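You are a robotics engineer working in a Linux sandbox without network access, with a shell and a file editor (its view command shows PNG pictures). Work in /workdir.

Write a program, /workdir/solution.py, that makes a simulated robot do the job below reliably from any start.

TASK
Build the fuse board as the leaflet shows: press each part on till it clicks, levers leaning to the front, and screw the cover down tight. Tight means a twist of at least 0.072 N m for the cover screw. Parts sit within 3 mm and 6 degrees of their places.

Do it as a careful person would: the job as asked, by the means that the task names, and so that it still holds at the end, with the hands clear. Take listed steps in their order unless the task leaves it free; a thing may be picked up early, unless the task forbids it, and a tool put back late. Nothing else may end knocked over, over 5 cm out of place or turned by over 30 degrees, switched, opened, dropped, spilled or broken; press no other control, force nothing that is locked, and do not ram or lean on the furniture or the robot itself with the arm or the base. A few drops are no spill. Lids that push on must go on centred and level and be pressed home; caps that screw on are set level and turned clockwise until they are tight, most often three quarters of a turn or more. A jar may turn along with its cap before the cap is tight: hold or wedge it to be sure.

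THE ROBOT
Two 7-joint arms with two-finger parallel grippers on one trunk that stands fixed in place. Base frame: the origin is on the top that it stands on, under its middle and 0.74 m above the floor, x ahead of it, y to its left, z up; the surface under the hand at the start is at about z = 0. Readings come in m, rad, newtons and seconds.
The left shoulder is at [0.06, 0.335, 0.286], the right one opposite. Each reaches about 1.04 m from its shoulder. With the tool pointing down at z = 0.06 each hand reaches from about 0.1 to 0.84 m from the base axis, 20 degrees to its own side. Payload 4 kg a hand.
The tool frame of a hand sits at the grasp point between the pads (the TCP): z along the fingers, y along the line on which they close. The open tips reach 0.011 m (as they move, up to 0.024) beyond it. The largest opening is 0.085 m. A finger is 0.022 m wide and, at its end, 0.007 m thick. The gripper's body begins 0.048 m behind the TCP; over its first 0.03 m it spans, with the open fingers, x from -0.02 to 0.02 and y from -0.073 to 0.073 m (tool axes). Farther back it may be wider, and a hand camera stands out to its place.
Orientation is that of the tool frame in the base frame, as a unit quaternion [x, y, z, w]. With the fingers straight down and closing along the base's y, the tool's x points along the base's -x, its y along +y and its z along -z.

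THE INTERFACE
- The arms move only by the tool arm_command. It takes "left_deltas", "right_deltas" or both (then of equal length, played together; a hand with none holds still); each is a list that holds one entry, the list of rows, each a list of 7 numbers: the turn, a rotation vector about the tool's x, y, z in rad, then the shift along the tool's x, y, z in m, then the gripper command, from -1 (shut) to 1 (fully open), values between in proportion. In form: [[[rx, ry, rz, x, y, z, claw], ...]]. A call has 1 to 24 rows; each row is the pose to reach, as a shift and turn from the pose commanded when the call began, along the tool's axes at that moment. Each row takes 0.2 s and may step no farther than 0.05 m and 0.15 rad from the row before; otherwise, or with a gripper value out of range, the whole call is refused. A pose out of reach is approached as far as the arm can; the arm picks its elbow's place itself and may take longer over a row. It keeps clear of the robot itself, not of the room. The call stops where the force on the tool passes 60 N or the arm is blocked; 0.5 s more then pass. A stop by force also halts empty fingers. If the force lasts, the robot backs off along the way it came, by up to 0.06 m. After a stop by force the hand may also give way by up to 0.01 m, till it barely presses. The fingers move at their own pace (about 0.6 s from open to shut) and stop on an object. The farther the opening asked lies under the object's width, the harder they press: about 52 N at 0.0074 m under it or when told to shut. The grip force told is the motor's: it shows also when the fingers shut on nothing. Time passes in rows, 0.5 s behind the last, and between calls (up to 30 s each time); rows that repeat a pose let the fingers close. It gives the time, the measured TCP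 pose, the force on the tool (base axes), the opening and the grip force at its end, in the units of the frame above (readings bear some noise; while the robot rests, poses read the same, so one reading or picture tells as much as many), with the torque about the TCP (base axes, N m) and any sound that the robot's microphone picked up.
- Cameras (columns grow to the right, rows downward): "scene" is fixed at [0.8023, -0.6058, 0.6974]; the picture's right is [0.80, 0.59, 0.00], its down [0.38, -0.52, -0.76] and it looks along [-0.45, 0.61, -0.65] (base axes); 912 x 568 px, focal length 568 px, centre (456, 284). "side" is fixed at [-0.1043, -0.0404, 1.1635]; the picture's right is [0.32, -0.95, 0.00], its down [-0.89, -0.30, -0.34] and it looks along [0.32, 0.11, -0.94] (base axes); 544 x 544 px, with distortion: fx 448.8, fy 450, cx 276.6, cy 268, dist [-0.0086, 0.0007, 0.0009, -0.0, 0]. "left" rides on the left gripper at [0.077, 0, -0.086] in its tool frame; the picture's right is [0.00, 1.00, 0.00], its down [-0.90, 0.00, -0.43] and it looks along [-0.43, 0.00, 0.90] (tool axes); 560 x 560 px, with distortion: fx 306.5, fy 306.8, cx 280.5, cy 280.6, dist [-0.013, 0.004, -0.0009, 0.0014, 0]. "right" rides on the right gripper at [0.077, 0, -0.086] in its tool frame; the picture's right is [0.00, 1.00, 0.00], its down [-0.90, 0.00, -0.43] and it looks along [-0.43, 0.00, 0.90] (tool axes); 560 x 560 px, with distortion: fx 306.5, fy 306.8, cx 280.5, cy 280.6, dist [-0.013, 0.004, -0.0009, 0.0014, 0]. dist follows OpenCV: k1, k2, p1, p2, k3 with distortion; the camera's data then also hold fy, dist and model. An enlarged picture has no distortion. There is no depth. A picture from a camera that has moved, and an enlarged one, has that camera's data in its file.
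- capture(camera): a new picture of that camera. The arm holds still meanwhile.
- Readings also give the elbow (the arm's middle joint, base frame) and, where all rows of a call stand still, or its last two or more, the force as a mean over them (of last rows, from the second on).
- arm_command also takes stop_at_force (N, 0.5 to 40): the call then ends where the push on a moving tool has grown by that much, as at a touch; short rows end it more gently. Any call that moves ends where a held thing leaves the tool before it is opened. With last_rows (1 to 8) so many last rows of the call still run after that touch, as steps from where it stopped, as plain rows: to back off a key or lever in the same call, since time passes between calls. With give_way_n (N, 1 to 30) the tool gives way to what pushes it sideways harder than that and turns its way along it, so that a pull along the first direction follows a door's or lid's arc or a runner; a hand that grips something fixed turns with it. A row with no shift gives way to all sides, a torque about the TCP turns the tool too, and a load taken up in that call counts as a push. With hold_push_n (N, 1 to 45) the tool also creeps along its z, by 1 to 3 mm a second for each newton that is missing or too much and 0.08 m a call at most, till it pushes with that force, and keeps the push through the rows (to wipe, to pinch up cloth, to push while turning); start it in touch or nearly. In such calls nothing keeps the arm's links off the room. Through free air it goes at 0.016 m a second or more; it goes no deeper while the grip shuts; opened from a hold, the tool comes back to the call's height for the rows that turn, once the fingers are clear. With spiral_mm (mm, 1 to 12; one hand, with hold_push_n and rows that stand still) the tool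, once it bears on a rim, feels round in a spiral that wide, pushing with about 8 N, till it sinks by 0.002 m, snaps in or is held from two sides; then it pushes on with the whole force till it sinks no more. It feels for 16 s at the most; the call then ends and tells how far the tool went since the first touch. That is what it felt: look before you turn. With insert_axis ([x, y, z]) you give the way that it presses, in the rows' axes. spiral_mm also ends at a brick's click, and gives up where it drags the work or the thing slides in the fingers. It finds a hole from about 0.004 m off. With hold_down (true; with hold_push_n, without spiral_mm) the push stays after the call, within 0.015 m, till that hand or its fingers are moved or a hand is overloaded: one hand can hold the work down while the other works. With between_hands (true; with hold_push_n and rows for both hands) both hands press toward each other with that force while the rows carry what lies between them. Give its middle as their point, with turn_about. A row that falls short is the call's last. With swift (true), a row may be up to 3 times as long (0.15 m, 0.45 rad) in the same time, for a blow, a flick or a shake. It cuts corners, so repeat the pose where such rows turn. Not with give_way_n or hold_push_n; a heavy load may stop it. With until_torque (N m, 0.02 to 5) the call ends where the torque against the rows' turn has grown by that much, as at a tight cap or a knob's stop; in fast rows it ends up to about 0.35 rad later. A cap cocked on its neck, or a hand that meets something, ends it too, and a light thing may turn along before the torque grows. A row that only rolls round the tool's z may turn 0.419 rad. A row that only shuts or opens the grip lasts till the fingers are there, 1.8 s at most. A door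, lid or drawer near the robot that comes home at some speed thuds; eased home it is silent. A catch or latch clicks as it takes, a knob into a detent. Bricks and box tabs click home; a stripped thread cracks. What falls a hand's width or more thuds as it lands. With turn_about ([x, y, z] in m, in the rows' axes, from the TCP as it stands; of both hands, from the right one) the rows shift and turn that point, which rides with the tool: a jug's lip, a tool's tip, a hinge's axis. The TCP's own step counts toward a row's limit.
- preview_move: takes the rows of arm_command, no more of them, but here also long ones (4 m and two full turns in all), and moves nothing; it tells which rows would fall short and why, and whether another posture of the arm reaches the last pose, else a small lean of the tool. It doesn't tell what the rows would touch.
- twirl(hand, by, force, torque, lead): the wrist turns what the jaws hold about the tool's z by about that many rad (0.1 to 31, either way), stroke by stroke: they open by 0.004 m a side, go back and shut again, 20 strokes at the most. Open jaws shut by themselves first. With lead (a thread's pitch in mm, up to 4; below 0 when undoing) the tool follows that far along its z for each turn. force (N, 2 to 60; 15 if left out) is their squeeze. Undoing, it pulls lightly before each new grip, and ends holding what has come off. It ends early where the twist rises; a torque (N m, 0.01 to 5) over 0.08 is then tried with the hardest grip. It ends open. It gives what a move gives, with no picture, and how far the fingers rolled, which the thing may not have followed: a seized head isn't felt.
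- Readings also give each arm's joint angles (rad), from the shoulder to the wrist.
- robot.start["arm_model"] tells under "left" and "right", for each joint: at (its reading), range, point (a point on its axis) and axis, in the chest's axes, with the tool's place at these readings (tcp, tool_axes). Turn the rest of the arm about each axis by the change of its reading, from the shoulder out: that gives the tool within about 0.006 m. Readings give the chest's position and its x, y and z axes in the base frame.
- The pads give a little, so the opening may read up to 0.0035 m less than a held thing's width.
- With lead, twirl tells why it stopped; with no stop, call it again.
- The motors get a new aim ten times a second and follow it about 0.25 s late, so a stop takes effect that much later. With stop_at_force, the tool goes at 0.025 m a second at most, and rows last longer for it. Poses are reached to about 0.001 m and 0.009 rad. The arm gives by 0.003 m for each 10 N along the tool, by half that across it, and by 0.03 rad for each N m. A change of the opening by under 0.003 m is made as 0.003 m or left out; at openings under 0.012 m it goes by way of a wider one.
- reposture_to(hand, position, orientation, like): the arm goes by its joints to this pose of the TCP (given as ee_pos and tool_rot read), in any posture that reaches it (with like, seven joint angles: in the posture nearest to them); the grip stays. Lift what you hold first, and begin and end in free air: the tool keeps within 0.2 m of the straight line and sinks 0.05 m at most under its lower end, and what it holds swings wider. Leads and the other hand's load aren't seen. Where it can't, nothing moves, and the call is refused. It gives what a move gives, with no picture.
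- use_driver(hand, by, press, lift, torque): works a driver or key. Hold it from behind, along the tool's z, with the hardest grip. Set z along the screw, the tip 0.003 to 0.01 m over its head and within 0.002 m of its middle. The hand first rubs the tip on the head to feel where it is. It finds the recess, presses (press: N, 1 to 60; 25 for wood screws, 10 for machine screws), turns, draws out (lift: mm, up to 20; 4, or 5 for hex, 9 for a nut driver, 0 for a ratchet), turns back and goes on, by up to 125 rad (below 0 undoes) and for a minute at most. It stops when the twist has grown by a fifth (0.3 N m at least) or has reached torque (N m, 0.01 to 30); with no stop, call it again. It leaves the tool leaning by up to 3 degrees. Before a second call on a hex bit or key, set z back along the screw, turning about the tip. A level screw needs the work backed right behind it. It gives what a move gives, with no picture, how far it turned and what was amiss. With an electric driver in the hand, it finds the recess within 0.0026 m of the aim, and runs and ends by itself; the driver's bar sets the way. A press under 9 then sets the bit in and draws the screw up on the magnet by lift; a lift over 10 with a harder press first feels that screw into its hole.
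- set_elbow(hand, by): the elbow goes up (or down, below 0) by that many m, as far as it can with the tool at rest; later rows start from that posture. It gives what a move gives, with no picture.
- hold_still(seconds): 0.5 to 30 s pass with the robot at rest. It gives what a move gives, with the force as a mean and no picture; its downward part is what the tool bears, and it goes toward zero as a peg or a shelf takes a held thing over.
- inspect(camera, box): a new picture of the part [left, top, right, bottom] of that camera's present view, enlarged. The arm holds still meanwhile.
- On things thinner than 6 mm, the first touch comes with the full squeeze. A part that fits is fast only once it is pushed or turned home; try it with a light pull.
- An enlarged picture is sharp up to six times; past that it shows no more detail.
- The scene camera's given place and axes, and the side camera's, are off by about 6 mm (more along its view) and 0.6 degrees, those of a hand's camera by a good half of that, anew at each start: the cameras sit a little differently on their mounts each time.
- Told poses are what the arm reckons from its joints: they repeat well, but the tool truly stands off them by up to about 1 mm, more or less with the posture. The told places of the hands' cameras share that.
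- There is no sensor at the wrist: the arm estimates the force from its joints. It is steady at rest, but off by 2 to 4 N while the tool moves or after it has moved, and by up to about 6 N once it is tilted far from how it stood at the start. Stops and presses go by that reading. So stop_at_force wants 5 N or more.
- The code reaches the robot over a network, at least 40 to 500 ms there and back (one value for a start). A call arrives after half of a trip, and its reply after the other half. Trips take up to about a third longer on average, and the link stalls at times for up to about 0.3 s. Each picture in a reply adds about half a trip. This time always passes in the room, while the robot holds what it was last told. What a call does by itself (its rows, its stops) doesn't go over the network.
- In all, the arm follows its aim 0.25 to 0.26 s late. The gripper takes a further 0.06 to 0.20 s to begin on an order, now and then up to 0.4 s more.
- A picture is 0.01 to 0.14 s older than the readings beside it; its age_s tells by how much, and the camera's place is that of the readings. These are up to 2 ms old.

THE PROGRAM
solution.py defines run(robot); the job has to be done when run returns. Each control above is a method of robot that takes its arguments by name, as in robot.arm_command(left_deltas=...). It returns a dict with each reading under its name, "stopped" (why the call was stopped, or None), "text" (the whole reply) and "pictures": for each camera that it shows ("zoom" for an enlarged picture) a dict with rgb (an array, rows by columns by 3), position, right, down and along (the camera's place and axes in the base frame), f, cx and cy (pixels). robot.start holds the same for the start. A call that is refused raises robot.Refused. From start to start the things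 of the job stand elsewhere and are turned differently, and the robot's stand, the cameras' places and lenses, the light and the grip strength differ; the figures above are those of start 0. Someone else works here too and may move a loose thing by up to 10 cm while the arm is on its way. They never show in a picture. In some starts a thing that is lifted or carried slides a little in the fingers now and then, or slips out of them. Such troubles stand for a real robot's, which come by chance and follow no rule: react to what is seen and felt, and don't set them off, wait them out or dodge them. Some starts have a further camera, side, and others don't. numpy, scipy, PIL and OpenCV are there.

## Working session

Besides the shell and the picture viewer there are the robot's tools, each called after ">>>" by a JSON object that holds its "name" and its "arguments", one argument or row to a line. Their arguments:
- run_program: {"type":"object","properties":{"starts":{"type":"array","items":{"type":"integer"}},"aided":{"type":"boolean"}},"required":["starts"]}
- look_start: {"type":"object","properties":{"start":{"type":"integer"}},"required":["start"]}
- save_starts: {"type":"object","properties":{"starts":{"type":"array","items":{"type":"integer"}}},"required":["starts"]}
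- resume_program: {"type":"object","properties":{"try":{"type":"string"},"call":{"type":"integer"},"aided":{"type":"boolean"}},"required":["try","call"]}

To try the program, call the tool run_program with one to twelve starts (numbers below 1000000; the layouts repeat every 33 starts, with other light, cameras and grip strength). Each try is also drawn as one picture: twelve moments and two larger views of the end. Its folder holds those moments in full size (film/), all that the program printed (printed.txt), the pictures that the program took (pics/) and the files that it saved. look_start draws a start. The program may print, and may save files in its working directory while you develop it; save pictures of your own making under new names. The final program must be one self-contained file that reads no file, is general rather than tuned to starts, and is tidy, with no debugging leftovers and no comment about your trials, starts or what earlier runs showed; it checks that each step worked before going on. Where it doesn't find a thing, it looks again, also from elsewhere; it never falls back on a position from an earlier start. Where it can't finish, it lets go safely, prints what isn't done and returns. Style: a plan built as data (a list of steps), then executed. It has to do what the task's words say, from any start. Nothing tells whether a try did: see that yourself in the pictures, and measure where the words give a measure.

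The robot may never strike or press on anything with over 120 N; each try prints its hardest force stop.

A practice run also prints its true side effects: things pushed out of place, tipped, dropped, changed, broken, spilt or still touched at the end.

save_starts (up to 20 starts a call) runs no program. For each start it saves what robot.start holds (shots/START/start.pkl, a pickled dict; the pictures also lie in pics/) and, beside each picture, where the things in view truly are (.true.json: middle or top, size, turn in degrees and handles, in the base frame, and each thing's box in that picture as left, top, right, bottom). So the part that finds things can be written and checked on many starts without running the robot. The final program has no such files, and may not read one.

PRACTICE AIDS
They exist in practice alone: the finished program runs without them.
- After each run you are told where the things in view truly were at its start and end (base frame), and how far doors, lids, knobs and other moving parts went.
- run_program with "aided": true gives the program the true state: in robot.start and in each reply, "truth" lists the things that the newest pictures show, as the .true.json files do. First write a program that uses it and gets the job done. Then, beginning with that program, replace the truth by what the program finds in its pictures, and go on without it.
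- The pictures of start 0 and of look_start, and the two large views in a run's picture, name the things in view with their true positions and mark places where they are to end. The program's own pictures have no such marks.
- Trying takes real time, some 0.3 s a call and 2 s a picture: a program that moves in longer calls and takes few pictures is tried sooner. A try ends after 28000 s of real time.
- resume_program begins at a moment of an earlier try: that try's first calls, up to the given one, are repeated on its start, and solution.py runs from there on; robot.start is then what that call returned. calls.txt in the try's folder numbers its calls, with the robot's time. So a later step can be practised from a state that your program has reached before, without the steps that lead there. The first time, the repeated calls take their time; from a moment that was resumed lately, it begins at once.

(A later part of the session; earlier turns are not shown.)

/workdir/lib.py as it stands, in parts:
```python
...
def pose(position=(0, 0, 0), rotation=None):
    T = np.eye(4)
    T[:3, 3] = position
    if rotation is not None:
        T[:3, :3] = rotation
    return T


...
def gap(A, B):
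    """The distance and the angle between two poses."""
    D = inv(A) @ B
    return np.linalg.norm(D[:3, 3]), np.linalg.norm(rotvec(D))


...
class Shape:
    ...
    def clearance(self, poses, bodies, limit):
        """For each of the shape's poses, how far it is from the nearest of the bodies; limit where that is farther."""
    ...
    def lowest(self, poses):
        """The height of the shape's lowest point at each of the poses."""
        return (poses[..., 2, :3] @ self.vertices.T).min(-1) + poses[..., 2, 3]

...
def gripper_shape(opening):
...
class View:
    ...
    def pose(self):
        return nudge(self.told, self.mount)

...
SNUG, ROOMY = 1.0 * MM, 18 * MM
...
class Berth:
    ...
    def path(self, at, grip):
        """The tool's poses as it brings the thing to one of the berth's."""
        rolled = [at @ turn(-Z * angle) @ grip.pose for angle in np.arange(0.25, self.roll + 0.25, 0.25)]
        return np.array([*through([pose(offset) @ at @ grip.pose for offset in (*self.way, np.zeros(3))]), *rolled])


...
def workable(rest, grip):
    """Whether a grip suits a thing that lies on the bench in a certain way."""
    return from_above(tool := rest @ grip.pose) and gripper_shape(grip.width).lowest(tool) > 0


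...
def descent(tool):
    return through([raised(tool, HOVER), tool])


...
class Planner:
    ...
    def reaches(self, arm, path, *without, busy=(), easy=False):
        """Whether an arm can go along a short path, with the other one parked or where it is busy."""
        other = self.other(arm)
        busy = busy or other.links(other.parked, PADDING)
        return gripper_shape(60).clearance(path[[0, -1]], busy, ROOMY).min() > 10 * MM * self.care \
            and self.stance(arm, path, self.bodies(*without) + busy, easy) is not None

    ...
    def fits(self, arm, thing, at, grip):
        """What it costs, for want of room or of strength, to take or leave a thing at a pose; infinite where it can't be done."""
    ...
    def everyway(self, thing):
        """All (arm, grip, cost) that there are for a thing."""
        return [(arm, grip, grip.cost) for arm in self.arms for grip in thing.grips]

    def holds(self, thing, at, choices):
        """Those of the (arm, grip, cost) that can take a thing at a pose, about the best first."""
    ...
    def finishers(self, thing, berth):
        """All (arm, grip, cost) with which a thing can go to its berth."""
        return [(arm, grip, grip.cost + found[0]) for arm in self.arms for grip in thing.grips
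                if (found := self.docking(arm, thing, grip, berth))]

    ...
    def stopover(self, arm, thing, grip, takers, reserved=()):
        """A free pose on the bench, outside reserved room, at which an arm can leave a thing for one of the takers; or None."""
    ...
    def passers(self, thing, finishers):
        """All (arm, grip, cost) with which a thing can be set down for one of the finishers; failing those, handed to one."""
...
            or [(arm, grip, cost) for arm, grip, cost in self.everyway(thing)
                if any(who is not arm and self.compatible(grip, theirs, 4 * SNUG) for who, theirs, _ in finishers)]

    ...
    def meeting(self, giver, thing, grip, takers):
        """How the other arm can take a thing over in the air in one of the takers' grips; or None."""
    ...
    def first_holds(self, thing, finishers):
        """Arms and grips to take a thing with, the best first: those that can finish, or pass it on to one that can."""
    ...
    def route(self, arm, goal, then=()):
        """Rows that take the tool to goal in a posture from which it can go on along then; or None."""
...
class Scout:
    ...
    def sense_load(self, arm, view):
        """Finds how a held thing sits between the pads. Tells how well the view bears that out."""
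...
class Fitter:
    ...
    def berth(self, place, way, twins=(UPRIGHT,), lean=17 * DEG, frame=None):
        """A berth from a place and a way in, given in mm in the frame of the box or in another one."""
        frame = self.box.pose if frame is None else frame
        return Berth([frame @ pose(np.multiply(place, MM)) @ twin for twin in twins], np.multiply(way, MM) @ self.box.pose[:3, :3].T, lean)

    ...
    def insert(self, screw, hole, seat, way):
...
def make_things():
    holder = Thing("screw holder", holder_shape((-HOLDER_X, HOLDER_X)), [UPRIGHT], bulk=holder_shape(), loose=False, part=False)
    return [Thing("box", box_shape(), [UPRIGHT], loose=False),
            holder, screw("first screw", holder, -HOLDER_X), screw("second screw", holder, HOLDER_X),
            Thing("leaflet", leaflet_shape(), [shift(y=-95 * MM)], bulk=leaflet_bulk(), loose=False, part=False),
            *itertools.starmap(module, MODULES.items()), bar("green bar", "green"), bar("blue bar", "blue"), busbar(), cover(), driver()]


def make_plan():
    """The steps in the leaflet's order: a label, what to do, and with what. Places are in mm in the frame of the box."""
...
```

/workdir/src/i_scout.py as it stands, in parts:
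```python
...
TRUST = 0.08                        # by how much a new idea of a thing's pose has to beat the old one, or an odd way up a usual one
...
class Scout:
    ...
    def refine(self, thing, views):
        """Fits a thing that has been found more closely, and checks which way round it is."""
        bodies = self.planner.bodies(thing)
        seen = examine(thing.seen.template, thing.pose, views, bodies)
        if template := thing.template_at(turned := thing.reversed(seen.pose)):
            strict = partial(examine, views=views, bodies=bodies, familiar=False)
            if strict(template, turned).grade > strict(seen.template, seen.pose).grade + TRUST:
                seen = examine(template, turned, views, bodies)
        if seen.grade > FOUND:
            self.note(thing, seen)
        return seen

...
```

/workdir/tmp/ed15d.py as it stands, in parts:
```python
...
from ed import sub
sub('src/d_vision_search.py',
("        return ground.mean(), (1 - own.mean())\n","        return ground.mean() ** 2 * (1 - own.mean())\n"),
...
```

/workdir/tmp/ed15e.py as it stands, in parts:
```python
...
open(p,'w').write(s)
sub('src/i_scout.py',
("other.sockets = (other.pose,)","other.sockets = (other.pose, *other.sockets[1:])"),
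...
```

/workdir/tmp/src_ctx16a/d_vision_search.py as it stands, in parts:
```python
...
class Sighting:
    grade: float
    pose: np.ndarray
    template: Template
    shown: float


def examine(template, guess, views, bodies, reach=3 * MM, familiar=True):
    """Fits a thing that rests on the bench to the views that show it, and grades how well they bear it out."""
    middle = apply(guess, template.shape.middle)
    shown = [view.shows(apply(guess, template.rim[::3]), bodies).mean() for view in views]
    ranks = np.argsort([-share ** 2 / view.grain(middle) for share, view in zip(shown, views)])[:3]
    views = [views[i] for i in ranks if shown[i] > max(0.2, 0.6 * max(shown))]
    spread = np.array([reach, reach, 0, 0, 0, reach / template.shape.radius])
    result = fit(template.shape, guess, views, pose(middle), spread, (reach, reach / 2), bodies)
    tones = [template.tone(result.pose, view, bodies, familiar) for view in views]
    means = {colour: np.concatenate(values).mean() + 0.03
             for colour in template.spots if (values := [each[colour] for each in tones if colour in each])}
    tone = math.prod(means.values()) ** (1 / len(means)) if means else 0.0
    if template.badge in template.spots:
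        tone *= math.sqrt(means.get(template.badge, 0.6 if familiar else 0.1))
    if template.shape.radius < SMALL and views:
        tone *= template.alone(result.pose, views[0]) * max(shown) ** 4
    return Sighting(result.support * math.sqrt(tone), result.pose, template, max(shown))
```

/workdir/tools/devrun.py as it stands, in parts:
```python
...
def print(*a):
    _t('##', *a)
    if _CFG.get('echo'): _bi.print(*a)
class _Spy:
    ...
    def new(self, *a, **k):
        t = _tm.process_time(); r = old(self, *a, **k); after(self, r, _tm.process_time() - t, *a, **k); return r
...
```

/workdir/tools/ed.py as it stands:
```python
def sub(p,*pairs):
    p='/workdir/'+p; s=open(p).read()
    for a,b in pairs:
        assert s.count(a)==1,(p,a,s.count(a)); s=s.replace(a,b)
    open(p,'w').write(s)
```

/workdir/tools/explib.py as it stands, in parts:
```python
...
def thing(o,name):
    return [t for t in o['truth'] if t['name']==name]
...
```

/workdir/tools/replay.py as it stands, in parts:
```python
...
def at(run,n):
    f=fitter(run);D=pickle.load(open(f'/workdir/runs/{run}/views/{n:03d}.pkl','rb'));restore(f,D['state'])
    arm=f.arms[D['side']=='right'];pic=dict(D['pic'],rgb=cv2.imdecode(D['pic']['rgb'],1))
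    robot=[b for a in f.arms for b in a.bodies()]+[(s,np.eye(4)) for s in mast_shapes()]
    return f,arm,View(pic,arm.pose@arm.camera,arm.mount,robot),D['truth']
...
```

```bash
cd /workdir && cat src/g_planner.py
```

```text
# ---------------------------------------------------------------- planning

HOVER = 0.06                        # how far above a grip the hand arrives and leaves
STANDOFF = 0.075                    # the same, along the tool, where two hands meet
SNUG, ROOMY = 1.0 * MM, 18 * MM
SETBACK = 1.0                       # what it costs to go again where things went wrong
DETOUR = 2.5                        # what it costs to change the grip on the way
SLACK = 7                           # mm by which the fingers open to let go in a tight place
MEETING_ROOM = np.array([[0.28, -0.2, 0.16], [0.5, 0.2, 0.36]])


@dataclass
class Berth:
    """Where a thing is to go."""
    poses: list                     # any of these will do
    way: np.ndarray                 # the offsets from it by which the thing comes, from the top down
    lean: float                     # how far the tool may lean there
    roll: float = 0.0               # how far the thing has to be turned there; one that isn't turned is let go
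    spares: list = ()               # poses to fall back on where the thing doesn't sit in the hand quite as planned

    def path(self, at, grip):
        """The tool's poses as it brings the thing to one of the berth's."""
        rolled = [at @ turn(-Z * angle) @ grip.pose for angle in np.arange(0.25, self.roll + 0.25, 0.25)]
        return np.array([*through([pose(offset) @ at @ grip.pose for offset in (*self.way, np.zeros(3))]), *rolled])


@dataclass
class Meeting:
    pose: np.ndarray                # of the thing, in the air
    grip: Grip                      # of the hand that takes it


def through(corners, step=0.012):
    return np.concatenate([corners[:1], *(line(A, B, step) for A, B in itertools.pairwise(corners))])


def from_above(tool):
    """Whether the fingers point down enough, and shut level enough, to work on the bench."""
    return tool[2, 2] < -0.4 and abs(tool[2, 1]) < 0.4


def workable(rest, grip):
    """Whether a grip suits a thing that lies on the bench in a certain way."""
    return from_above(tool := rest @ grip.pose) and gripper_shape(grip.width).lowest(tool) > 0


def resting_grip(thing, grip):
    """Whether a thing in a grip can be set down in one of the ways in which it usually lies."""
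    return any(from_above(rest @ grip.pose) for rest in thing.rests)


def descent(tool):
    return through([raised(tool, HOVER), tool])


def advance(tool):
    return through([tool @ shift(z=-STANDOFF), tool])


def sweep(chain, knots):
    """The tool's poses, half a row apart, as the joints go evenly from knot to knot and pause at each."""
    poses, shares = [], np.linspace(0, 1, 60)
    for a, b in itertools.pairwise(knots):
        dense = chain.tool(a + shares[:, None] * (b - a))
        shifts = np.linalg.norm(np.diff(dense[:, :3, 3], axis=0), axis=1) / ROW_SHIFT
        turns = np.linalg.norm(np.diff(dense[:, :3, :3], axis=0), axis=(1, 2)) / math.sqrt(2) / ROW_TURN
        progress = np.cumsum([0, *np.maximum(shifts, turns) + 1e-9])
        even = np.interp(np.linspace(0, progress[-1], 2 * math.ceil(progress[-1]) + 1)[1:], progress, shares)
        poses += list(chain.tool(a + np.append(even, [1, 1])[:, None] * (b - a)))
    return np.array(poses)


def straight(corners):
    """The same along straight lines."""
    poses = []
    for A, B in itertools.pairwise(corners):
        count = 2 * len(line(A, B, ROW_SHIFT, ROW_TURN))
        poses += [between(A, B, min(1, (i + 1) / count)) for i in range(count + 2)]
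    return np.array(poses)


class Planner:
    """Knows what stands where, and finds grips, places and routes that touch nothing."""

    def __init__(self, arms, box, things, fixtures):
        self.arms, self.box, self.things, self.fixtures = arms, box, things, fixtures
        self.floor = 0.0            # the hands stay above it
        self.bench = None           # the sides of an area that is known to be bench
        self.care = 1.0             # the share of the usual distances that is kept; less where nothing else will do
        self.random = np.random.default_rng(0)

    def other(self, arm):
        return self.arms[1 - self.arms.index(arm)]

    def bodies(self, *without):
        return self.fixtures + [(thing.bulk or thing.shape, thing.pose) for thing in self.things
                                if thing.pose is not None and thing not in without and not (thing.nest and thing.nest[0] in without)]

    def room(self, shape, poses, bodies, limit):
        return np.minimum(shape.clearance(poses, bodies, limit), shape.lowest(poses) - self.floor)

    @staticmethod
    def links_clear(arm, postures, bodies, room):
        """Whether the links keep clear of the bodies, and the hand and wrist of their own arm."""
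        foot, (upper, frames), fore, wrist = arm.links(postures)
        gaps = [shape.clearance(at, bodies, room) for shape, at in ((upper, frames), fore, wrist)] + [wrist[0].lowest(wrist[1])]
        for shape, at in (wrist, (gripper_shape(60), arm.chain.tool(postures))):
            gaps += [shape.clearance(at, [foot], room), shape.clearance(np.linalg.inv(frames) @ at, [(upper, np.eye(4))], room)]
        return np.min(gaps) >= room

    def stance(self, arm, path, bodies, easy=False):
        """Postures in which the arm can go along a short path, or None. Easy ones are well away from the joints' ends."""
        postures, costs = (values[0] for values in arm.chain.postures(path[:1]))
        for k in np.argsort(costs)[:1 if easy else 5]:
            if np.isfinite(costs[k]) and (along := arm.chain.follow(arm.chain.settle(postures[k], path[0]), path)) is not None:
                if arm.chain.room(along).min() > 0.3 * easy and self.links_clear(arm, along[[0, -1]], bodies, 20 * MM * self.care):
                    return along
        return None

    def reaches(self, arm, path, *without, busy=(), easy=False):
        """Whether an arm can go along a short path, with the other one parked or where it is busy."""
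        other = self.other(arm)
        busy = busy or other.links(other.parked, PADDING)
        return gripper_shape(60).clearance(path[[0, -1]], busy, ROOMY).min() > 10 * MM * self.care \
            and self.stance(arm, path, self.bodies(*without) + busy, easy) is not None

    @staticmethod
    def ranked(arm, tools, costs):
        """The reachable ones of many tool poses as (cost, index), the easiest first."""
        if not len(tools):
            return []
        costs = costs + arm.chain.postures(tools)[1].min(1) + 2.5 * (1 + tools[:, 2, 2])
        for T, cost in arm.shunned:
            costs[(np.abs(tools - T)[:, :2, 3].max(1) < 0.03) & (np.abs(tools - T)[:, :3, :3].max((1, 2)) < 0.3)] += cost
        return [(costs[k], k) for k in np.argsort(costs) if np.isfinite(costs[k])]

    # ------------------------------------------------------------ taking and setting down

    def fits(self, arm, thing, at, grip):
        """What it costs, for want of room or of strength, to take or leave a thing at a pose; infinite where it can't be done."""
        tool, bodies = at @ grip.pose, self.bodies(thing)
        wide, shut, path = gripper_shape(grip.ready), gripper_shape(grip.width), descent(tool)
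        if min(shut.lowest(tool), wide.lowest(tool), wide.clearance(path, [(thing.shape, at)], 2 * SNUG).min()) < SNUG:
            return math.inf
        room = min(wide.clearance(path, bodies, ROOMY).min(), shut.clearance(tool[None], bodies, ROOMY).min())
        if room < SNUG * (1 if thing.small else 2.5 * self.care) or not self.reaches(arm, path, thing):
            return math.inf
        return 0.6 * (1 - room / ROOMY) ** 2 + arm.chain.burden(tool, thing.mass)

    def everyway(self, thing):
        """All (arm, grip, cost) that there are for a thing."""
        return [(arm, grip, grip.cost) for arm in self.arms for grip in thing.grips]

    def holds(self, thing, at, choices):
        """Those of the (arm, grip, cost) that can take a thing at a pose, about the best first."""
        queue = []
        for arm in self.arms:
            own = [(grip, cost) for who, grip, cost in choices if who is arm and from_above(at @ grip.pose)]
            tools = at @ np.array([grip.pose for grip, _ in own]).reshape(-1, 4, 4)
            queue += [(cost, id(arm), k, False, arm, own[k][0]) for cost, k in self.ranked(arm, tools, [cost for _, cost in own])]
        while queue:
            queue.sort()
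            cost, *order, checked, arm, grip = queue.pop(0)
            if checked:
                yield arm, grip, cost
            elif np.isfinite(extra := self.fits(arm, thing, at, grip)):
                queue.append((cost + extra, *order, True, arm, grip))

    def docking(self, arm, thing, grip, berth):
        """The cost of bringing a thing in a grip to its berth, and the pose it then has; None where it can't be done."""
        targets = np.array([T for T in berth.poses if (T @ grip.pose)[2, 2] < -math.cos(berth.lean)]).reshape(-1, 4, 4)
        bodies = self.bodies(thing)
        for cost, k in self.ranked(arm, targets @ grip.pose, 0.0):
            tool, path = targets[k] @ grip.pose, berth.path(targets[k], grip)
            if self.room(gripper_shape(grip.width), path, bodies, SNUG).min() < SNUG:
                continue
            if not berth.roll and self.room(gripper_shape(grip.width + SLACK), descent(tool), bodies, SNUG).min() < SNUG:
                continue
            if self.reaches(arm, path, thing, easy=berth.roll > 0):
                return cost + 5 * (1 + tool[2, 2]), targets[k]
        return None

    def finishers(self, thing, berth):
        """All (arm, grip, cost) with which a thing can go to its berth."""
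        return [(arm, grip, grip.cost + found[0]) for arm in self.arms for grip in thing.grips
                if (found := self.docking(arm, thing, grip, berth))]

    def spots(self, thing, rest):
        """Free poses on the bench, as an array."""
        near = self.bodies(thing) + [arm.links(arm.q)[0] for arm in self.arms]
        places = grid(*(np.arange(low, high, 0.035) for low, high in BENCH.T), [0])
        places = places[(places[:, :2] @ self.bench[:, :2].T + self.bench[:, 2]).max(1) < 0]
        places = places[np.min([shape.distance(apply(inv(T), places + 0.01 * Z)) for shape, T in near], axis=0) > 0.04]
        poses = np.array([pose(place) @ spun @ rest for place in places for spun in ROUND[::2]]).reshape(-1, 4, 4)
        corners = grid(*zip(thing.shape.low, thing.shape.high)) @ poses[:, :2, :3].transpose(0, 2, 1) + poses[:, None, :2, 3]
        return poses[(corners @ self.bench[:, :2].T + self.bench[:, 2]).max((1, 2)) < 0]

    def stopover(self, arm, thing, grip, takers, reserved=()):
        """A free pose on the bench, outside reserved room, at which an arm can leave a thing for one of the takers; or None."""
        poses, costs, bodies = [], [], [*self.bodies(thing), *reserved]
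        for rest in thing.rests:
            able = sorted((t for t in takers if workable(rest, t[1])), key=lambda t: t[2] + 2.5 * (rest @ t[1].pose)[2, 2])
            if able and workable(rest, grip):
                poses += list(spots := self.spots(thing, rest))
                costs += list(np.min([who.chain.postures(spots @ theirs.pose)[1].min(1) + cost for taker in self.arms
                                      for who, theirs, cost in [t for t in able if t[0] is taker][:2]], axis=0))
        poses = np.array(poses).reshape(-1, 4, 4)
        costs = np.add(costs, 1.5 * np.linalg.norm(poses[:, :2, 3] - thing.pose[:2, 3], axis=1))
        free = (poses[k] for _, k in self.ranked(arm, poses @ grip.pose, costs)
                if thing.shape.clearance(poses[k:k + 1], bodies, 0.025)[0] >= 0.025)
        return next((at for at in itertools.islice(free, 150)
                     if self.fits(arm, thing, at, grip) < 0.1 and next(self.holds(thing, at, takers), None)), None)

    def clearings(self, arm):
        """Poses of the tool, just above the bench, with room all round for what it holds; first the place that it came from."""
        thing, hand, bodies = arm.load, gripper_shape(FULL_OPENING), self.bodies(arm.load)
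        tips = gripper_shape(arm.grip.width)
        places = self.spots(thing, UPRIGHT)
        if thing.seen:
            origin = apply(thing.seen.pose, thing.shape.middle) * (1, 1, 0)
            if np.linalg.norm(thing.middle[:2] - origin[:2]) < 0.03:
                yield raised(arm.pose, 3 * MM - tips.lowest(arm.pose))
            places = np.concatenate([places, pose(origin) @ np.array([turn(Z * yaw_of(thing.seen.pose)) @ spun for spun in ROUND[::6]])])
        tools = raised(places @ turn(X * math.pi), tips.high[2] + 3 * MM)
        ranks = self.ranked(arm, tools, 3 * np.linalg.norm(tools[:, :2, 3] - arm.pose[:2, 3], axis=1))
        for margin, (_, k) in itertools.product((0.04, 0.008), ranks):
            load = tools[k] @ inv(arm.grip.pose)
            load = raised(load, -thing.shape.lowest(load))
            if min(2 * hand.clearance(tools[k:k + 1], bodies, margin)[0], thing.shape.clearance(load[None], bodies, margin)[0]) >= margin:
                if self.reaches(arm, descent(tools[k]), thing):
                    yield tools[k]

    def passers(self, thing, finishers):
        """All (arm, grip, cost) with which a thing can be set down for one of the finishers; failing those, handed to one."""
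        rests = [rest for rest in thing.rests if any(workable(rest, grip) for _, grip, _ in finishers)]
        return [hold for hold in self.everyway(thing) if any(workable(rest, hold[1]) for rest in rests)] \
            or [(arm, grip, cost) for arm, grip, cost in self.everyway(thing)
                if any(who is not arm and self.compatible(grip, theirs, 4 * SNUG) for who, theirs, _ in finishers)]

    @staticmethod
    def compatible(one, two, room):
        """Whether each of two hands can come to its grip on a thing, and leave it, while the other one holds."""
        gaps = (gripper_shape(moving.ready).clearance(advance(moving.pose), [(gripper_shape(still.width), still.pose)], room)
                for moving, still in ((one, two), (two, one)))
        return all(along.min() >= room for along in gaps)

    def meeting(self, giver, thing, grip, takers):
        """How the other arm can take a thing over in the air in one of the takers' grips; or None."""
        taker, hand = self.other(giver), gripper_shape(grip.ready)
        options = [(theirs, cost) for who, theirs, cost in sorted(takers, key=lambda t: t[2])
                   if who is taker and self.compatible(grip, theirs, 4 * SNUG)][:4]
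        if thing.small or not options:
            return None
        count, bodies = 1500, self.bodies(thing)
        poses = np.tile(np.eye(4), (count, 1, 1))
        poses[:, :3, :3], poses[:, :3, 3] = Rotation.random(count, self.random).as_matrix(), self.random.uniform(*MEETING_ROOM, (count, 3))
        poses = poses @ pose(-thing.shape.middle)
        poses = poses[(poses @ grip.pose)[:, 2, 2] < -0.1]
        costs = giver.chain.postures(poses @ grip.pose)[1].min(1) + 2.5 * (poses @ grip.pose)[:, 2, 2] + 3 * poses[:, 2, 3]
        costs += self.box.shape.beyond(apply(inv(self.box.pose), poses[:, :3, 3] * (1, 1, 0))) < 0.04
        ranks = sorted((cost, k, i) for i, (theirs, own) in enumerate(options)
                       for cost, k in self.ranked(taker, poses @ theirs.pose, costs + own))
        for _, k, i in ranks[:60]:
            theirs = options[i][0]
            leaving, coming = advance(poses[k] @ grip.pose)[::-1], advance(poses[k] @ theirs.pose)
            if min(self.room(shape, at, bodies, 0.04).min() for shape, at in
                   ((hand, leaving), (gripper_shape(theirs.ready), coming), (thing.shape, poses[k:k + 1]))) < 0.04:
                continue
            if (along := self.stance(giver, leaving, bodies + [(gripper_shape(theirs.width), coming[-1])])) is not None:
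                if self.stance(taker, coming, bodies + giver.links(along[0], PADDING) + [(hand, leaving[0])]) is not None:
                    return Meeting(poses[k], theirs)
        return None

    def first_holds(self, thing, finishers):
        """Arms and grips to take a thing with, the best first: those that can finish, or pass it on to one that can."""
        direct = list(itertools.islice(self.holds(thing, thing.pose, finishers), 4))
        every = (self.holds(thing, thing.pose, [(arm, grip, grip.cost + DETOUR) for grip in thing.grips]) for arm in self.arms)
        hopeless = []
        for arm, grip, cost in heapq.merge(*(itertools.islice(holds, 6) for holds in every), key=lambda hold: hold[2]):
            while direct and direct[0][2] < cost + DETOUR / 2:
                yield direct.pop(0)[:2]
            if self.meeting(arm, thing, grip, finishers) or self.stopover(arm, thing, grip, finishers) is not None:
                yield arm, grip
            else:
                hopeless.append((arm, grip))
        yield from [hold[:2] for hold in direct] + hopeless

    def blockers(self, thing):
        """Loose parts that keep the hands from a thing, alone or with a second one; each with the room that a hand needs there."""
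        parts = [other for other in self.things
                 if other.loose and other.part and not other.small and other is not thing and other.pose is not None]
        near = sorted(parts, key=lambda other: np.linalg.norm(other.middle - thing.middle) - other.shape.radius)[:4]
        for gone in (*itertools.combinations(near, 1), *itertools.permutations(near, 2)):
            without = copy(self)
            without.things = [kept for kept in self.things if kept not in gone]
            for _, grip, _ in itertools.islice(without.holds(thing, thing.pose, self.everyway(thing)), 1):
                yield gone[0], [(gripper_shape(FULL_OPENING), thing.pose @ grip.pose)]

    # ------------------------------------------------------------ routes

    def route(self, arm, goal, then=()):
        """Rows that take the tool to goal in a posture from which it can go on along then; or None."""
        chain, hand = arm.chain, gripper_shape(round(max(arm.opening, arm.claw)))
        moving = [(hand, np.eye(4))] + ([(arm.load.shape, inv(arm.grip.pose))] if arm.load else [])
        bodies = self.bodies(arm.load) + self.other(arm).bodies(PADDING)
        postures, costs = (values[0] for values in chain.postures(goal[None]))
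        order = np.argsort(costs + 0.04 * ((postures - arm.q) ** 2).sum(1))
        ends = (chain.settle(postures[k], goal) for k in order if np.isfinite(costs[k]))
        ends = list(itertools.islice((end for end in ends if chain.follow(end, np.array([goal, *then])) is not None), 3))

        def above(T, level):
            """The pose, if any, straight above T at which all that moves is as high as level."""
            short = level - min(shape.lowest(T @ at) for shape, at in moving)
            return [raised(T, short)] if short > 0.01 else []

        def lifted(q, level, aside=(0, 0)):
            for T in above(chain.tool(q), level):
                along = chain.follow(q, line(chain.tool(q), shift(*aside) @ T, 0.04))
                yield q - 0.3 * np.eye(7)[1] * chain.signs if along is None else along[-1]

        def candidates():
            for level in (0.0, 0.13, 0.2, 0.3, 0.44):
                yield straight([arm.pose, *above(arm.pose, level), *above(goal, level), goal])
                for end in ends:
                    yield sweep(chain, [arm.q, *lifted(arm.q, level), *lifted(end, level), end])
            for end in ends * 20:
                first, last = (lifted(q, self.random.uniform(0.1, 0.35), self.random.normal(0, 0.06, 2)) for q in (arm.q, end))
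                detour = [(arm.q + end + arm.parked) / 3 + self.random.normal(0, 0.4, 7)][:self.random.integers(2)]
                yield sweep(chain, [arm.q, *first, *detour, *last, end])

        def crowding(path):
            """A cost for passing close to things; infinite where it is too close."""
            rooms = np.min([self.room(shape, path @ at, bodies, ROOMY) for shape, at in moving], axis=0)
            wanted = np.minimum(*(min(room, 4 * MM) - 2 * MM + 0.2 * np.linalg.norm((path - T)[:, :3] * (0.05, 0.05, 0.05, 1), axis=(1, 2))
                                  for T, room in ((arm.pose, rooms[0]), (goal, max(rooms[-1], 0)))))
            if np.any(rooms < np.minimum(wanted, wanted / 2).clip(max=6 * MM)):
                return math.inf
            return 3 * (np.minimum(wanted, ROOMY) - rooms).max().clip(0) / ROOMY

        best, least = None, math.inf
        for tried, path in enumerate(candidates()):
            if least < costs.min() + 0.5 + 0.05 * tried:
                break
            cost = 0.003 * len(path) + crowding(path)
            if cost < least and (along := chain.follow(arm.q, np.array([*path, *then]))) is not None:
                if (cost := cost + chain.strain(along[len(path) - 1])) < least and self.links_clear(arm, along[1::2], bodies, 8 * MM):
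                    best, least = path[1::2], cost
        return best
```

```bash
cd /workdir && cat > tmp/d49.py <<'EOF'
import sys,re; sys.path.insert(0,'/workdir/tools')
from replay import *
run='059_start416'
for n in (35,59):
    f,arm,v,T=at(run,n); t=f.things['isolator']; pl=f.planner
    kw=make_plan()[3][2]; berth=f.berth(kw['place'],kw['way'])
    fin=pl.finishers(t,berth); pas=pl.passers(t,fin)
    print(n,t.middle,t.pose[:3,:3].round(2).tolist(),'fin',[(a.side,g.width,round(c,1)) for a,g,c in fin][:20],len(pas))
    for a,g,c in itertools.islice(pl.holds(t,t.pose,pas),8):
        print('  passer',a.side,g.width,round(g.cost,2),round(c,2),round(math.degrees(math.acos(-(t.pose@g.pose)[2,2]))),pl.stopover(a,t,g,fin) is not None, bool(pl.meeting(a,t,g,fin)),'route',pl.route(a,descent(t.pose@g.pose)[0],descent(t.pose@g.pose)) is not None)
    for a,g,c in itertools.islice(pl.holds(t,t.pose,pl.everyway(t)),12):
        print('  any',a.side,g.width,round(g.cost,2),round(c,2))
    print([(a.side,g.width,round(g.cost,2)) for a,g in pl.first_holds(t,fin)])
EOF
python tmp/d49.py; cat src/h_pilot.py
```

```text
35 [0.15 0.01 0.02] [[-0.0, 0.96, 0.28], [-0.0, -0.28, 0.96], [1.0, 0.0, 0.0]] fin [('left', 45, np.float64(0.5)), ('left', 45, np.float64(0.5)), ('left', 45, np.float64(0.0)), ('left', 45, np.float64(0.0)), ('left', 45, np.float64(0.5)), ('left', 45, np.float64(0.4)), ('left', 45, np.float64(0.8)), ('left', 45, np.float64(0.8)), ('left', 45, np.float64(0.3)), ('left', 45, np.float64(0.3)), ('left', 45, np.float64(0.8)), ('left', 45, np.float64(0.7)), ('left', 45, np.float64(0.7)), ('left', 45, np.float64(0.7)), ('left', 45, np.float64(0.3)), ('left', 45, np.float64(0.3)), ('left', 45, np.float64(0.8)), ('left', 45, np.float64(0.7)), ('right', 45, np.float64(0.4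)), ('right', 45, np.float64(0.5))] 120
  any left 50 2.5 2.73
  any left 50 2.5 2.77
  any right 50 2.5 2.84
  any right 50 2.5 2.88
[('left', 50, 2.5), ('left', 50, 2.5), ('right', 50, 2.5), ('right', 50, 2.5)]
59 [0.15 0.02 0.02] [[-0.0, 1.0, 0.0], [-0.0, -0.0, 1.0], [1.0, 0.0, 0.0]] fin [('left', 45, np.float64(0.5)), ('left', 45, np.float64(0.5)), ('left', 45, np.float64(0.0)), ('left', 45, np.float64(0.0)), ('left', 45, np.float64(0.5)), ('left', 45, np.float64(0.4)), ('left', 45, np.float64(0.8)), ('left', 45, np.float64(0.8)), ('left', 45, np.float64(0.3)), ('left', 45, np.float64(0.3)), ('left', 45, np.float64(0.8)), ('left', 45, np.float64(0.7)), ('left', 45, np.float64(0.7)), ('left', 45, np.float64(0.7)), ('left', 45, np.float64(0.3)), ('left', 45, np.float64(0.3)), ('left', 45, np.float64(0.8)), ('left', 45, np.float64(0.7)), ('right', 45, np.float64(0.4)), ('right', 45, np.float64(0.5))] 120
  passer right 45 1.44 2.35 30 True False route False
  passer right 45 1.74 2.61 30 True False route False
  passer right 45 1.44 2.66 30 True False route False
  passer right 45 1.74 2.93 30 True False route False
  any right 45 1.44 2.35
  any right 45 1.74 2.61
  any right 45 1.44 2.66
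  any right 50 2.5 2.68
  any right 50 2.5 2.68
  any left 50 2.5 2.69
  any left 50 2.5 2.69
  any right 45 2.25 2.86
  any right 45 1.74 2.93
  any right 45 2.55 3.13
  any right 45 2.25 3.13
  any right 45 2.55 3.41
[('right', 45, 1.44), ('right', 45, 1.74), ('right', 45, 1.44), ('right', 50, 2.5), ('right', 50, 2.5), ('left', 50, 2.5), ('left', 50, 2.5), ('right', 45, 2.25)]


# ---------------------------------------------------------------- moving about

ALL_ROUND = np.arange(12) * 30 * DEG
WATCH_DISTANCE = 0.28


def sight_lines(tilt, count):
    """Directions all round that are tilt degrees off the vertical."""
    return spin(Z, np.arange(count) * 2 * math.pi / count) @ spin(Y, tilt * DEG) @ -Z


def eye_pose(eye, target, heading):
    """The tool pose from which the hand's camera, on the side of heading, sees target well clear of the fingers."""
    ahead = unit(np.subtract(target, eye))
    side = unit(np.cross(ahead, (math.cos(heading), math.sin(heading), 0)))
    return pose(eye, np.column_stack([np.cross(side, ahead), side, ahead])) @ turn(Y * 8 * DEG) @ pose(-CAMERA)


class Pilot:
    """Takes the arms along planned routes, one at a time."""

    def __init__(self, planner):
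        self.planner = planner
        self.trails = {arm: [] for arm in planner.arms}

    def drive(self, arm, goal, then=()):
        """Tells whether there was a route."""
        if (rows := self.planner.route(arm, goal, then)) is None:
            return False
        if len(rows) > 6:
            self.trails[arm] = [*rows[-2::-1], arm.pose]
        arm.run(rows)
        return True

    def retrace(self, arm):
        """Backs out of a tight place by the way that the arm came."""
        trail, self.trails[arm] = self.trails[arm], []
        if trail and gap(arm.pose, trail[0])[0] < 0.05:
            arm.run([*line(arm.pose, trail[0], 0.02), *trail])

    def park(self, arm):
        """Takes an arm up and aside, and straightens out its joints if they have wound up."""
        goal = arm.chain.tool(arm.parked)
        if gap(arm.pose, goal)[0] > 0.02 and not self.drive(arm, goal):
            self.retrace(arm)
            if not self.drive(arm, goal):
                arm.rise(max(goal[2, 3] - 0.04 - arm.pose[2, 3], 0))
        if np.abs(arm.q - arm.parked).max() > 0.7 and arm.pose[2, 3] > goal[2, 3] - 0.1:
            arm.reposture(goal, arm.parked)

    def travel(self, arm, goal, then=(), alone=True):
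        """Brings the tool to goal, the other arm out of the way first. Tells whether there was a route."""
        arm.errand = goal
        if alone:
            self.park(self.planner.other(arm))
        if self.drive(arm, goal, then):
            return True
        self.park(arm)
        if not (arrived := self.drive(arm, goal, then)):
            arm.shunned.append((goal, math.inf))
        return arrived

    def aim(self, arms, target, distance, sights, headings=ALL_ROUND, busy=()):
        """Brings one of the arms' cameras to see target along the best of the (direction, cost). Gives that arm, or None."""
        planner, bodies = self.planner, self.planner.bodies() + list(busy)
        tools = np.array([eye_pose(target - distance * sight, target, heading) for sight, _ in sights for heading in headings])
        roomy = planner.room(gripper_shape(FULL_OPENING), tools, bodies, 0.03) >= 0.03
        tools, costs = tools[roomy], np.repeat([cost for _, cost in sights], len(headings))[roomy]
        ranks = sorted((cost, i, k) for i, arm in enumerate(arms) for cost, k in planner.ranked(arm, tools, costs))
        reachable = ((arms[i], tools[k]) for _, i, k in ranks[:150] if planner.reaches(arms[i], tools[k:k + 1], busy=busy))
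        return next((arm for arm, tool in itertools.islice(reachable, 3) if self.travel(arm, tool, alone=not busy)), None)

    def overlook(self, arms, target, distance, headings=ALL_ROUND):
        """The same, from above."""
        sights = [(-Z, 0.0)] + [(sight, tilt / 40) for tilt in (20, 40) for sight in sight_lines(tilt, 8)]
        return self.aim(arms, target, distance, sights, headings)

    def watch(self, worker, at, marks):
        """Brings the idle arm's camera to see points on the worker's load at a pose, from where the worker's own can't judge them."""
        tool, target = at @ worker.grip.pose, marks.mean(0)
        along = worker.chain.follow(worker.q, line(worker.pose, tool, 0.02))
        down = [(gripper_shape(worker.grip.width + SLACK), tool), *worker.links(worker.q if along is None else along[-1], PADDING)]
        own, bodies = unit(target - apply(tool, CAMERA)), self.planner.bodies(worker.load) + down
        sights = [(sight, 5 * (1 - in_sight(target - WATCH_DISTANCE * sight, marks, bodies).mean())
                   + 2 * (sight @ tool[:3, 0]) ** 2 + 2 * (sight @ own) ** 2) for tilt in (35, 50, 65) for sight in sight_lines(tilt, 16)]
        helper = self.planner.other(worker)
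        helper.claw = FULL_OPENING
        return self.aim([helper], target, WATCH_DISTANCE, sights, busy=[*worker.bodies(PADDING), *down, (worker.load.shape, at)])
```

```bash
cd /workdir && cat > tmp/d50.py <<'EOF'
import sys,re; sys.path.insert(0,'/workdir/tools')
from replay import *
run='059_start416'
f,arm,v,T=at(run,33); t=f.things['isolator']; pl=f.planner
kw=make_plan()[3][2]; berth=f.berth(kw['place'],kw['way'])
fin=pl.finishers(t,berth); pas=pl.passers(t,fin)
A=pl.stopover(arm,t,arm.grip,pas); print(A.round(3))
hs=list(pl.holds(t,A,pas)); print([(a.side,round(g.cost,2),round(c,2)) for a,g,c in hs])
f,arm,v,T=at(run,35); t=f.things['isolator']; print(t.pose.round(3),gap(A,t.pose))
for P in (A,t.pose):
  for a,grip,c in hs:
    tool,bodies=P@grip.pose,pl.bodies(t); wide,shut,path=gripper_shape(grip.ready),gripper_shape(grip.width),descent(tool)
    print(a.side,np.round(1000*np.array([shut.lowest(tool),wide.lowest(tool),wide.clearance(path,[(t.shape,P)],2*SNUG).min(),wide.clearance(path,bodies,ROOMY).min()]),1),pl.reaches(a,path,t))
EOF
python tmp/d50.py
```

```text
[[-0.    1.    0.    0.15]
 [-0.   -0.    1.   -0.02]
 [ 1.    0.    0.    0.02]
 [ 0.    0.    0.    1.  ]]
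[('right', 1.44, np.float64(2.35)), ('right', 1.74, np.float64(2.61)), ('right', 1.44, np.float64(2.66)), ('right', 1.74, np.float64(2.93))]
[[-0.    0.96  0.28  0.13]
 [-0.   -0.28  0.96 -0.03]
 [ 1.    0.    0.    0.02]
 [ 0.    0.    0.    1.  ]] (np.float64(0.02005592708644613), np.float64(0.2824420849099744))
right [2.9 5.4 2.  3.2] True
right [ 8.9 11.4  2.   3.8] True
right [2.9 5.4 2.  3.2] True
right [ 8.9 11.4  2.   3.8] True
right [ 2.9  5.4  2.  -1.1] True
right [ 8.9 11.4  2.  -1.1] True
right [ 2.9  5.4  2.  -1.1] True
right [ 8.9 11.4  2.  -1.1] True
```

```bash
cd /workdir && cat > tmp/d50.py <<'EOF'
import sys,re; sys.path.insert(0,'/workdir/tools')
from replay import *
run='059_start416'
for n in (33,37,57):
    f,arm,v,T=at(run,n); t=f.things['isolator']; pl=f.planner
    kw=make_plan()[3][2]; berth=f.berth(kw['place'],kw['way'])
    fin=pl.finishers(t,berth); pas=pl.passers(t,fin)
    for k in range(2):
        A=pl.stopover(arm,t,arm.grip,pas); B=pl.stopover(arm,t,arm.grip,pl.everyway(t))
        print(n,k,arm.grip.pose[:3].round(3).tolist(),None if A is None else A[:3,3],None if B is None else B[:3,3])
        if A is not None: A0=A
        grip=arm.grip;tool,bodies=A0@grip.pose,pl.bodies(t); wide,shut,path=gripper_shape(grip.ready),gripper_shape(grip.width),descent(tool)
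        print('   ',pl.fits(arm,t,A0,grip),np.round(1000*np.array([shut.lowest(tool),wide.lowest(tool),wide.clearance(path,[(t.shape,A0)],2*SNUG).min(),wide.clearance(path,bodies,ROOMY).min()]),1),pl.reaches(arm,path,t))
        f.scout.sense_load(arm,v)
EOF
python tmp/d50.py
```

```text
33 0 [[0.0, -0.0, -1.0, 0.007], [1.0, -0.0, 0.0, 0.035], [-0.0, -1.0, 0.0, 0.025]] [ 0.15 -0.02  0.02] [ 0.15 -0.02  0.02]
    0.01300054401684962 [ 4.   7.3  1.5 15.4] True
33 1 [[-0.004, 0.002, -1.0, 0.007], [1.0, 0.016, -0.004, 0.035], [0.016, -1.0, -0.002, 0.026]] None None
    inf [ 3.9  7.2  0.8 14.4] True
37 0 [[0.0, -0.0, -1.0, 0.007], [1.0, -0.0, 0.0, 0.035], [-0.0, -1.0, 0.0, 0.025]] [ 0.15 -0.02  0.02] [ 0.15 -0.02  0.02]
    0.01300054401684962 [ 4.   7.3  1.5 15.4] True
37 1 [[-0.009, 0.004, -1.0, 0.007], [1.0, 0.011, -0.009, 0.034], [0.011, -1.0, -0.005, 0.026]] None None
    inf [ 3.2  6.4  0.3 15. ] True
57 0 [[0.0, -0.0, -1.0, 0.007], [1.0, -0.0, 0.0, 0.035], [-0.0, -1.0, 0.0, 0.025]] [ 0.15 -0.02  0.02] [ 0.15 -0.02  0.02]
    0.01300054401684962 [ 4.   7.3  1.5 15.4] True
57 1 [[0.004, 0.005, -1.0, 0.007], [1.0, 0.01, 0.004, 0.035], [0.01, -1.0, -0.005, 0.026]] [ 0.15 -0.02  0.02] [ 0.15 -0.02  0.02]
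    0.016392662189684316 [ 3.2  6.5  1.  15. ] True
```

```bash
cd /workdir && cat > tmp/d51.py <<'EOF'
import sys,re; sys.path.insert(0,'/workdir/tools')
from replay import *
for t in make_things():
    if not t.grips or t.name in('blue breaker','grey breaker','yellow breaker','green breaker','blue bar','second screw'): continue
    for ri,rest in enumerate(t.rests):
        out={}
        for gi,g in enumerate(t.grips):
            if workable(rest,g):
                tool=rest@g.pose; wide=gripper_shape(g.ready)
                key=(g.width,g.ready,round(math.degrees(math.acos(min(1,-tool[2,2])))))
                out.setdefault(key,set()).add((round(1000*wide.clearance(descent(tool),[(t.shape,rest)],0.006).min(),1),round(1000*min(wide.lowest(tool),gripper_shape(g.width).lowest(tool)),1)))
        print(t.name,ri)
        for k,v in out.items(): print('   ',k,sorted((float(a),float(b)) for a,b in v))
EOF
python tmp/d51.py | cut -c1-170
```

```text
first screw 0
    (9, 22, 45) [(6.0, 14.4)]
    (9, 22, 30) [(6.0, 14.2), (6.0, 14.3)]
    (9, 22, 15) [(6.0, 14.1)]
    (9, 22, 0) [(6.0, 14.0)]
    (9, 22, 25) [(6.0, 3.3)]
    (9, 22, 35) [(6.0, 3.0)]
    (9, 14, 25) [(2.7, 3.3)]
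    (9, 14, 35) [(2.7, 3.0)]
first screw 1
    (9, 22, 58) [(6.0, 1.1)]
    (9, 22, 48) [(6.0, 1.8)]
    (9, 14, 58) [(2.7, 1.1)]
    (9, 14, 48) [(2.7, 1.8)]
    (5, 18, 42) [(5.2, 1.6)]
    (5, 18, 52) [(5.2, 1.7)]
    (5, 18, 62) [(4.7, 1.5)]
    (9, 15, 18) [(3.2, 2.9)]
    (9, 15, 7) [(3.2, 1.2)]
    (9, 15, 32) [(3.2, 2.1)]
    (20, 28, 26) [(3.0, 1.3)]
    (20, 28, 7) [(3.0, 1.1)]
isolator 0
    (45, 60, 60) [(3.2, 32.6), (3.2, 52.2), (3.3, 32.6), (3.3, 52.2), (3.6, 32.6), (3.6, 52.2)]
    (45, 60, 45) [(4.6, 52.9)]
    (45, 60, 30) [(4.9, 52.8)]
    (45, 60, 15) [(5.0, 52.6), (5.1, 52.6), (5.4, 52.6)]
    (45, 60, 0) [(5.1, 52.5)]
    (36, 51, 45) [(5.2, 26.1), (6.0, 26.1)]
    (36, 51, 0) [(5.2, 31.0)]
isolator 1
    (45, 60, 60) [(4.9, 3.3), (4.9, 9.3)]
    (45, 60, 45) [(4.6, 3.0), (4.6, 9.0)]
    (45, 60, 30) [(3.2, 2.9), (3.3, 8.9)]
    (45, 60, 15) [(1.9, 3.9), (2.1, 9.9)]
    (45, 60, 0) [(0.7, 5.8), (0.7, 11.8)]
    (50, 65, 0) [(1.5, 4.0)]
isolator 2
    (45, 60, 0) [(0.7, 5.8), (0.7, 11.8)]
    (45, 60, 15) [(1.9, 3.9), (2.1, 9.9)]
    (45, 60, 30) [(3.2, 2.9), (3.3, 8.9)]
    (45, 60, 45) [(4.6, 3.0), (4.6, 9.0)]
    (45, 60, 60) [(4.9, 3.3), (4.9, 9.3)]
    (50, 65, 0) [(1.5, 4.0)]
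surge module 0
    (45, 60, 60) [(3.3, 32.6), (3.3, 52.2), (3.6, 32.6), (3.6, 52.2)]
    (45, 60, 45) [(4.6, 52.9)]
    (45, 60, 30) [(4.7, 52.8), (5.0, 52.8)]
    (45, 60, 15) [(4.9, 52.6), (5.1, 52.6), (5.4, 52.6)]
    (45, 60, 0) [(5.1, 52.5)]
    (18, 33, 45) [(6.0, 26.1)]
    (18, 33, 0) [(6.0, 31.0)]
earth leakage trip 0
    (45, 60, 60) [(3.2, 32.6), (3.2, 52.2), (3.3, 32.6), (3.3, 52.2), (3.6, 32.6), (3.6, 52.2)]
    (45, 60, 45) [(4.6, 52.9)]
    (45, 60, 30) [(4.9, 52.8)]
    (45, 60, 15) [(5.0, 52.6), (5.1, 52.6), (5.4, 52.6)]
    (45, 60, 0) [(5.1, 52.5)]
    (36, 51, 45) [(5.2, 26.1), (6.0, 26.1)]
    (36, 51, 0) [(5.2, 31.0)]
earth leakage trip 1
    (45, 60, 60) [(4.9, 3.3), (4.9, 9.3)]
    (45, 60, 45) [(4.6, 3.0), (4.6, 9.0)]
    (45, 60, 30) [(3.2, 2.9), (3.3, 8.9)]
    (45, 60, 15) [(1.9, 3.9), (2.1, 9.9)]
    (45, 60, 0) [(0.7, 5.8), (0.7, 11.8)]
    (50, 65, 0) [(1.5, 4.0)]
earth leakage trip 2
    (45, 60, 0) [(0.7, 5.8), (0.7, 11.8)]
    (45, 60, 15) [(1.9, 3.9), (2.1, 9.9)]
    (45, 60, 30) [(3.2, 2.9), (3.3, 8.9)]
    (45, 60, 45) [(4.6, 3.0), (4.6, 9.0)]
    (45, 60, 60) [(4.9, 3.3), (4.9, 9.3)]
    (50, 65, 0) [(1.5, 4.0)]
purple breaker 0
    (45, 60, 60) [(3.3, 32.6), (3.3, 52.2), (3.6, 32.6), (3.6, 52.2)]
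    (45, 60, 45) [(4.6, 52.9)]
    (45, 60, 30) [(4.7, 52.8), (5.0, 52.8)]
    (45, 60, 15) [(4.9, 52.6), (5.1, 52.6), (5.4, 52.6)]
    (45, 60, 0) [(5.1, 52.5)]
    (18, 33, 45) [(6.0, 26.1)]
    (18, 33, 0) [(6.0, 31.0)]
blank 0
    (45, 60, 60) [(3.3, 32.6), (3.3, 52.2), (3.6, 32.6), (3.6, 52.2)]
    (45, 60, 45) [(4.6, 52.9)]
    (45, 60, 30) [(4.7, 52.8), (5.0, 52.8)]
    (45, 60, 15) [(4.9, 52.6), (5.1, 52.6), (5.4, 52.6)]
    (45, 60, 0) [(5.1, 52.5)]
    (18, 33, 45) [(6.0, 26.1)]
    (18, 33, 0) [(6.0, 31.0)]
green bar 0
    (25, 45, 40) [(6.0, 2.8)]
    (25, 45, 20) [(6.0, 2.7)]
    (25, 45, 0) [(6.0, 2.5)]
busbar 0
    (10, 20, 62) [(2.0, 10.6)]
    (10, 20, 53) [(2.5, 9.6), (2.5, 11.0)]
    (10, 20, 42) [(3.9, 11.3)]
    (10, 20, 30) [(3.1, 11.2)]
    (10, 20, 15) [(2.3, 11.1)]
    (10, 20, 0) [(2.2, 11.0)]
cover 0
    (56, 74, 60) [(-11.1, 18.1), (-5.3, 18.1), (-1.4, 18.1), (2.9, 38.7), (4.0, 38.7)]
    (56, 74, 45) [(5.6, 39.4)]
    (56, 74, 30) [(6.0, 39.2)]
    (56, 74, 15) [(6.0, 39.1)]
    (56, 74, 0) [(6.0, 39.0)]
screwdriver 0
    (26, 37, 36) [(5.8, 4.8)]
    (26, 37, 16) [(5.8, 5.0)]
    (26, 37, 4) [(5.7, 3.9)]
    (26, 37, 24) [(5.3, 4.4)]
    (26, 37, 44) [(5.7, 4.9)]
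    (26, 37, 37) [(5.3, 3.7)]
    (26, 37, 19) [(5.3, 4.1)]
    (26, 37, 11) [(4.2, 3.0)]
    (26, 37, 26) [(5.3, 3.4)]
    (26, 37, 45) [(5.3, 3.7)]
    (26, 37, 40) [(4.4, 2.0)]
    (26, 37, 25) [(4.4, 2.3)]
    (26, 37, 20) [(3.1, 1.3)]
    (26, 37, 31) [(4.4, 1.7)]
    (26, 37, 48) [(4.4, 2.0)]
```

```bash
cd /workdir && cat > tmp/e17a.py <<'EOF'
import sys; sys.path.insert(0,'/workdir/tools')
from ed import sub
sub('src/d_vision_search.py',("""    template: Template
    shown: float
""","""    template: Template
    shown: float
    support: float = 0.0
"""),("result.pose, template, max(shown))","result.pose, template, max(shown), result.support)"))
sub('src/i_scout.py',("""        \"\"\"Fits a thing that has been found more closely, and checks which way round it is.\"\"\"
""","""        \"\"\"Fits a thing that has been found more closely, and turns it round if its colours call for that and its edges allow it.\"\"\"
"""),("""            strict = partial(examine, views=views, bodies=bodies, familiar=False)
            if strict(template, turned).grade > strict(seen.template, seen.pose).grade + TRUST:
""","""            old, new = (examine(*idea, views, bodies, familiar=False) for idea in ((seen.template, seen.pose), (template, turned)))
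            if new.grade > old.grade + TRUST and new.support > old.support - TRUST / 2:
"""))
sub('src/g_planner.py',("""        if min(shut.lowest(tool), wide.lowest(tool), wide.clearance(path, [(thing.shape, at)], 2 * SNUG).min()) < SNUG:
""","""        doubt = 2 * SNUG if grip is arm.grip and not thing.small else 0        # of a grip that has been measured
        if min(shut.lowest(tool), wide.lowest(tool), wide.clearance(path, [(thing.shape, at)], 2 * SNUG).min() + doubt) < SNUG:
"""))
EOF
python tmp/e17a.py && python tools/build.py && python tmp/d46.py 2>&1 | grep -v "known\|rev " && python tmp/d50.py | grep -v "^   " | cut -c1-4,100-
```

```text
256 before [[-0.0, -1.0, 0.01], [0.0, -0.01, -1.0], [1.0, 0.0, 0.0]] 1 0.71
  find 1 0.5 (np.float64(0.0004908835613456282), np.float64(0.0018968315734169436))
  refine 1 0.5 (np.float64(0.0004919457798816838), np.float64(0.0019658974756065098))
262 before [[-0.0, 1.0, 0.01], [-0.0, 0.01, -1.0], [-1.0, -0.0, 0.0]] 2 0.47
  find 1 0.77 (np.float64(0.0003668985950758986), np.float64(3.1415926535897927))
  refine 1 0.77 (np.float64(0.00036539729284251776), np.float64(3.1415926535897936))
268 before [[-0.0, -1.0, 0.01], [0.0, -0.01, -1.0], [1.0, 0.0, 0.0]] 1 0.77
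  find 1 0.51 (np.float64(0.0005805510967320194), np.float64(0.0008477618141875372))
  refine 1 0.51 (np.float64(0.0005785188608464298), np.float64(0.0006349308759837901))
33 002] [ 0.15 -0.02  0.02]
33 115 -0.02  0.02] [ 0.15 -0.02  0.02]
37 002] [ 0.15 -0.02  0.02]
37 115 -0.02  0.02] [ 0.15 -0.02  0.02]
57 002] [ 0.15 -0.02  0.02]
57 10.02  0.02] [ 0.15 -0.02  0.02]
```

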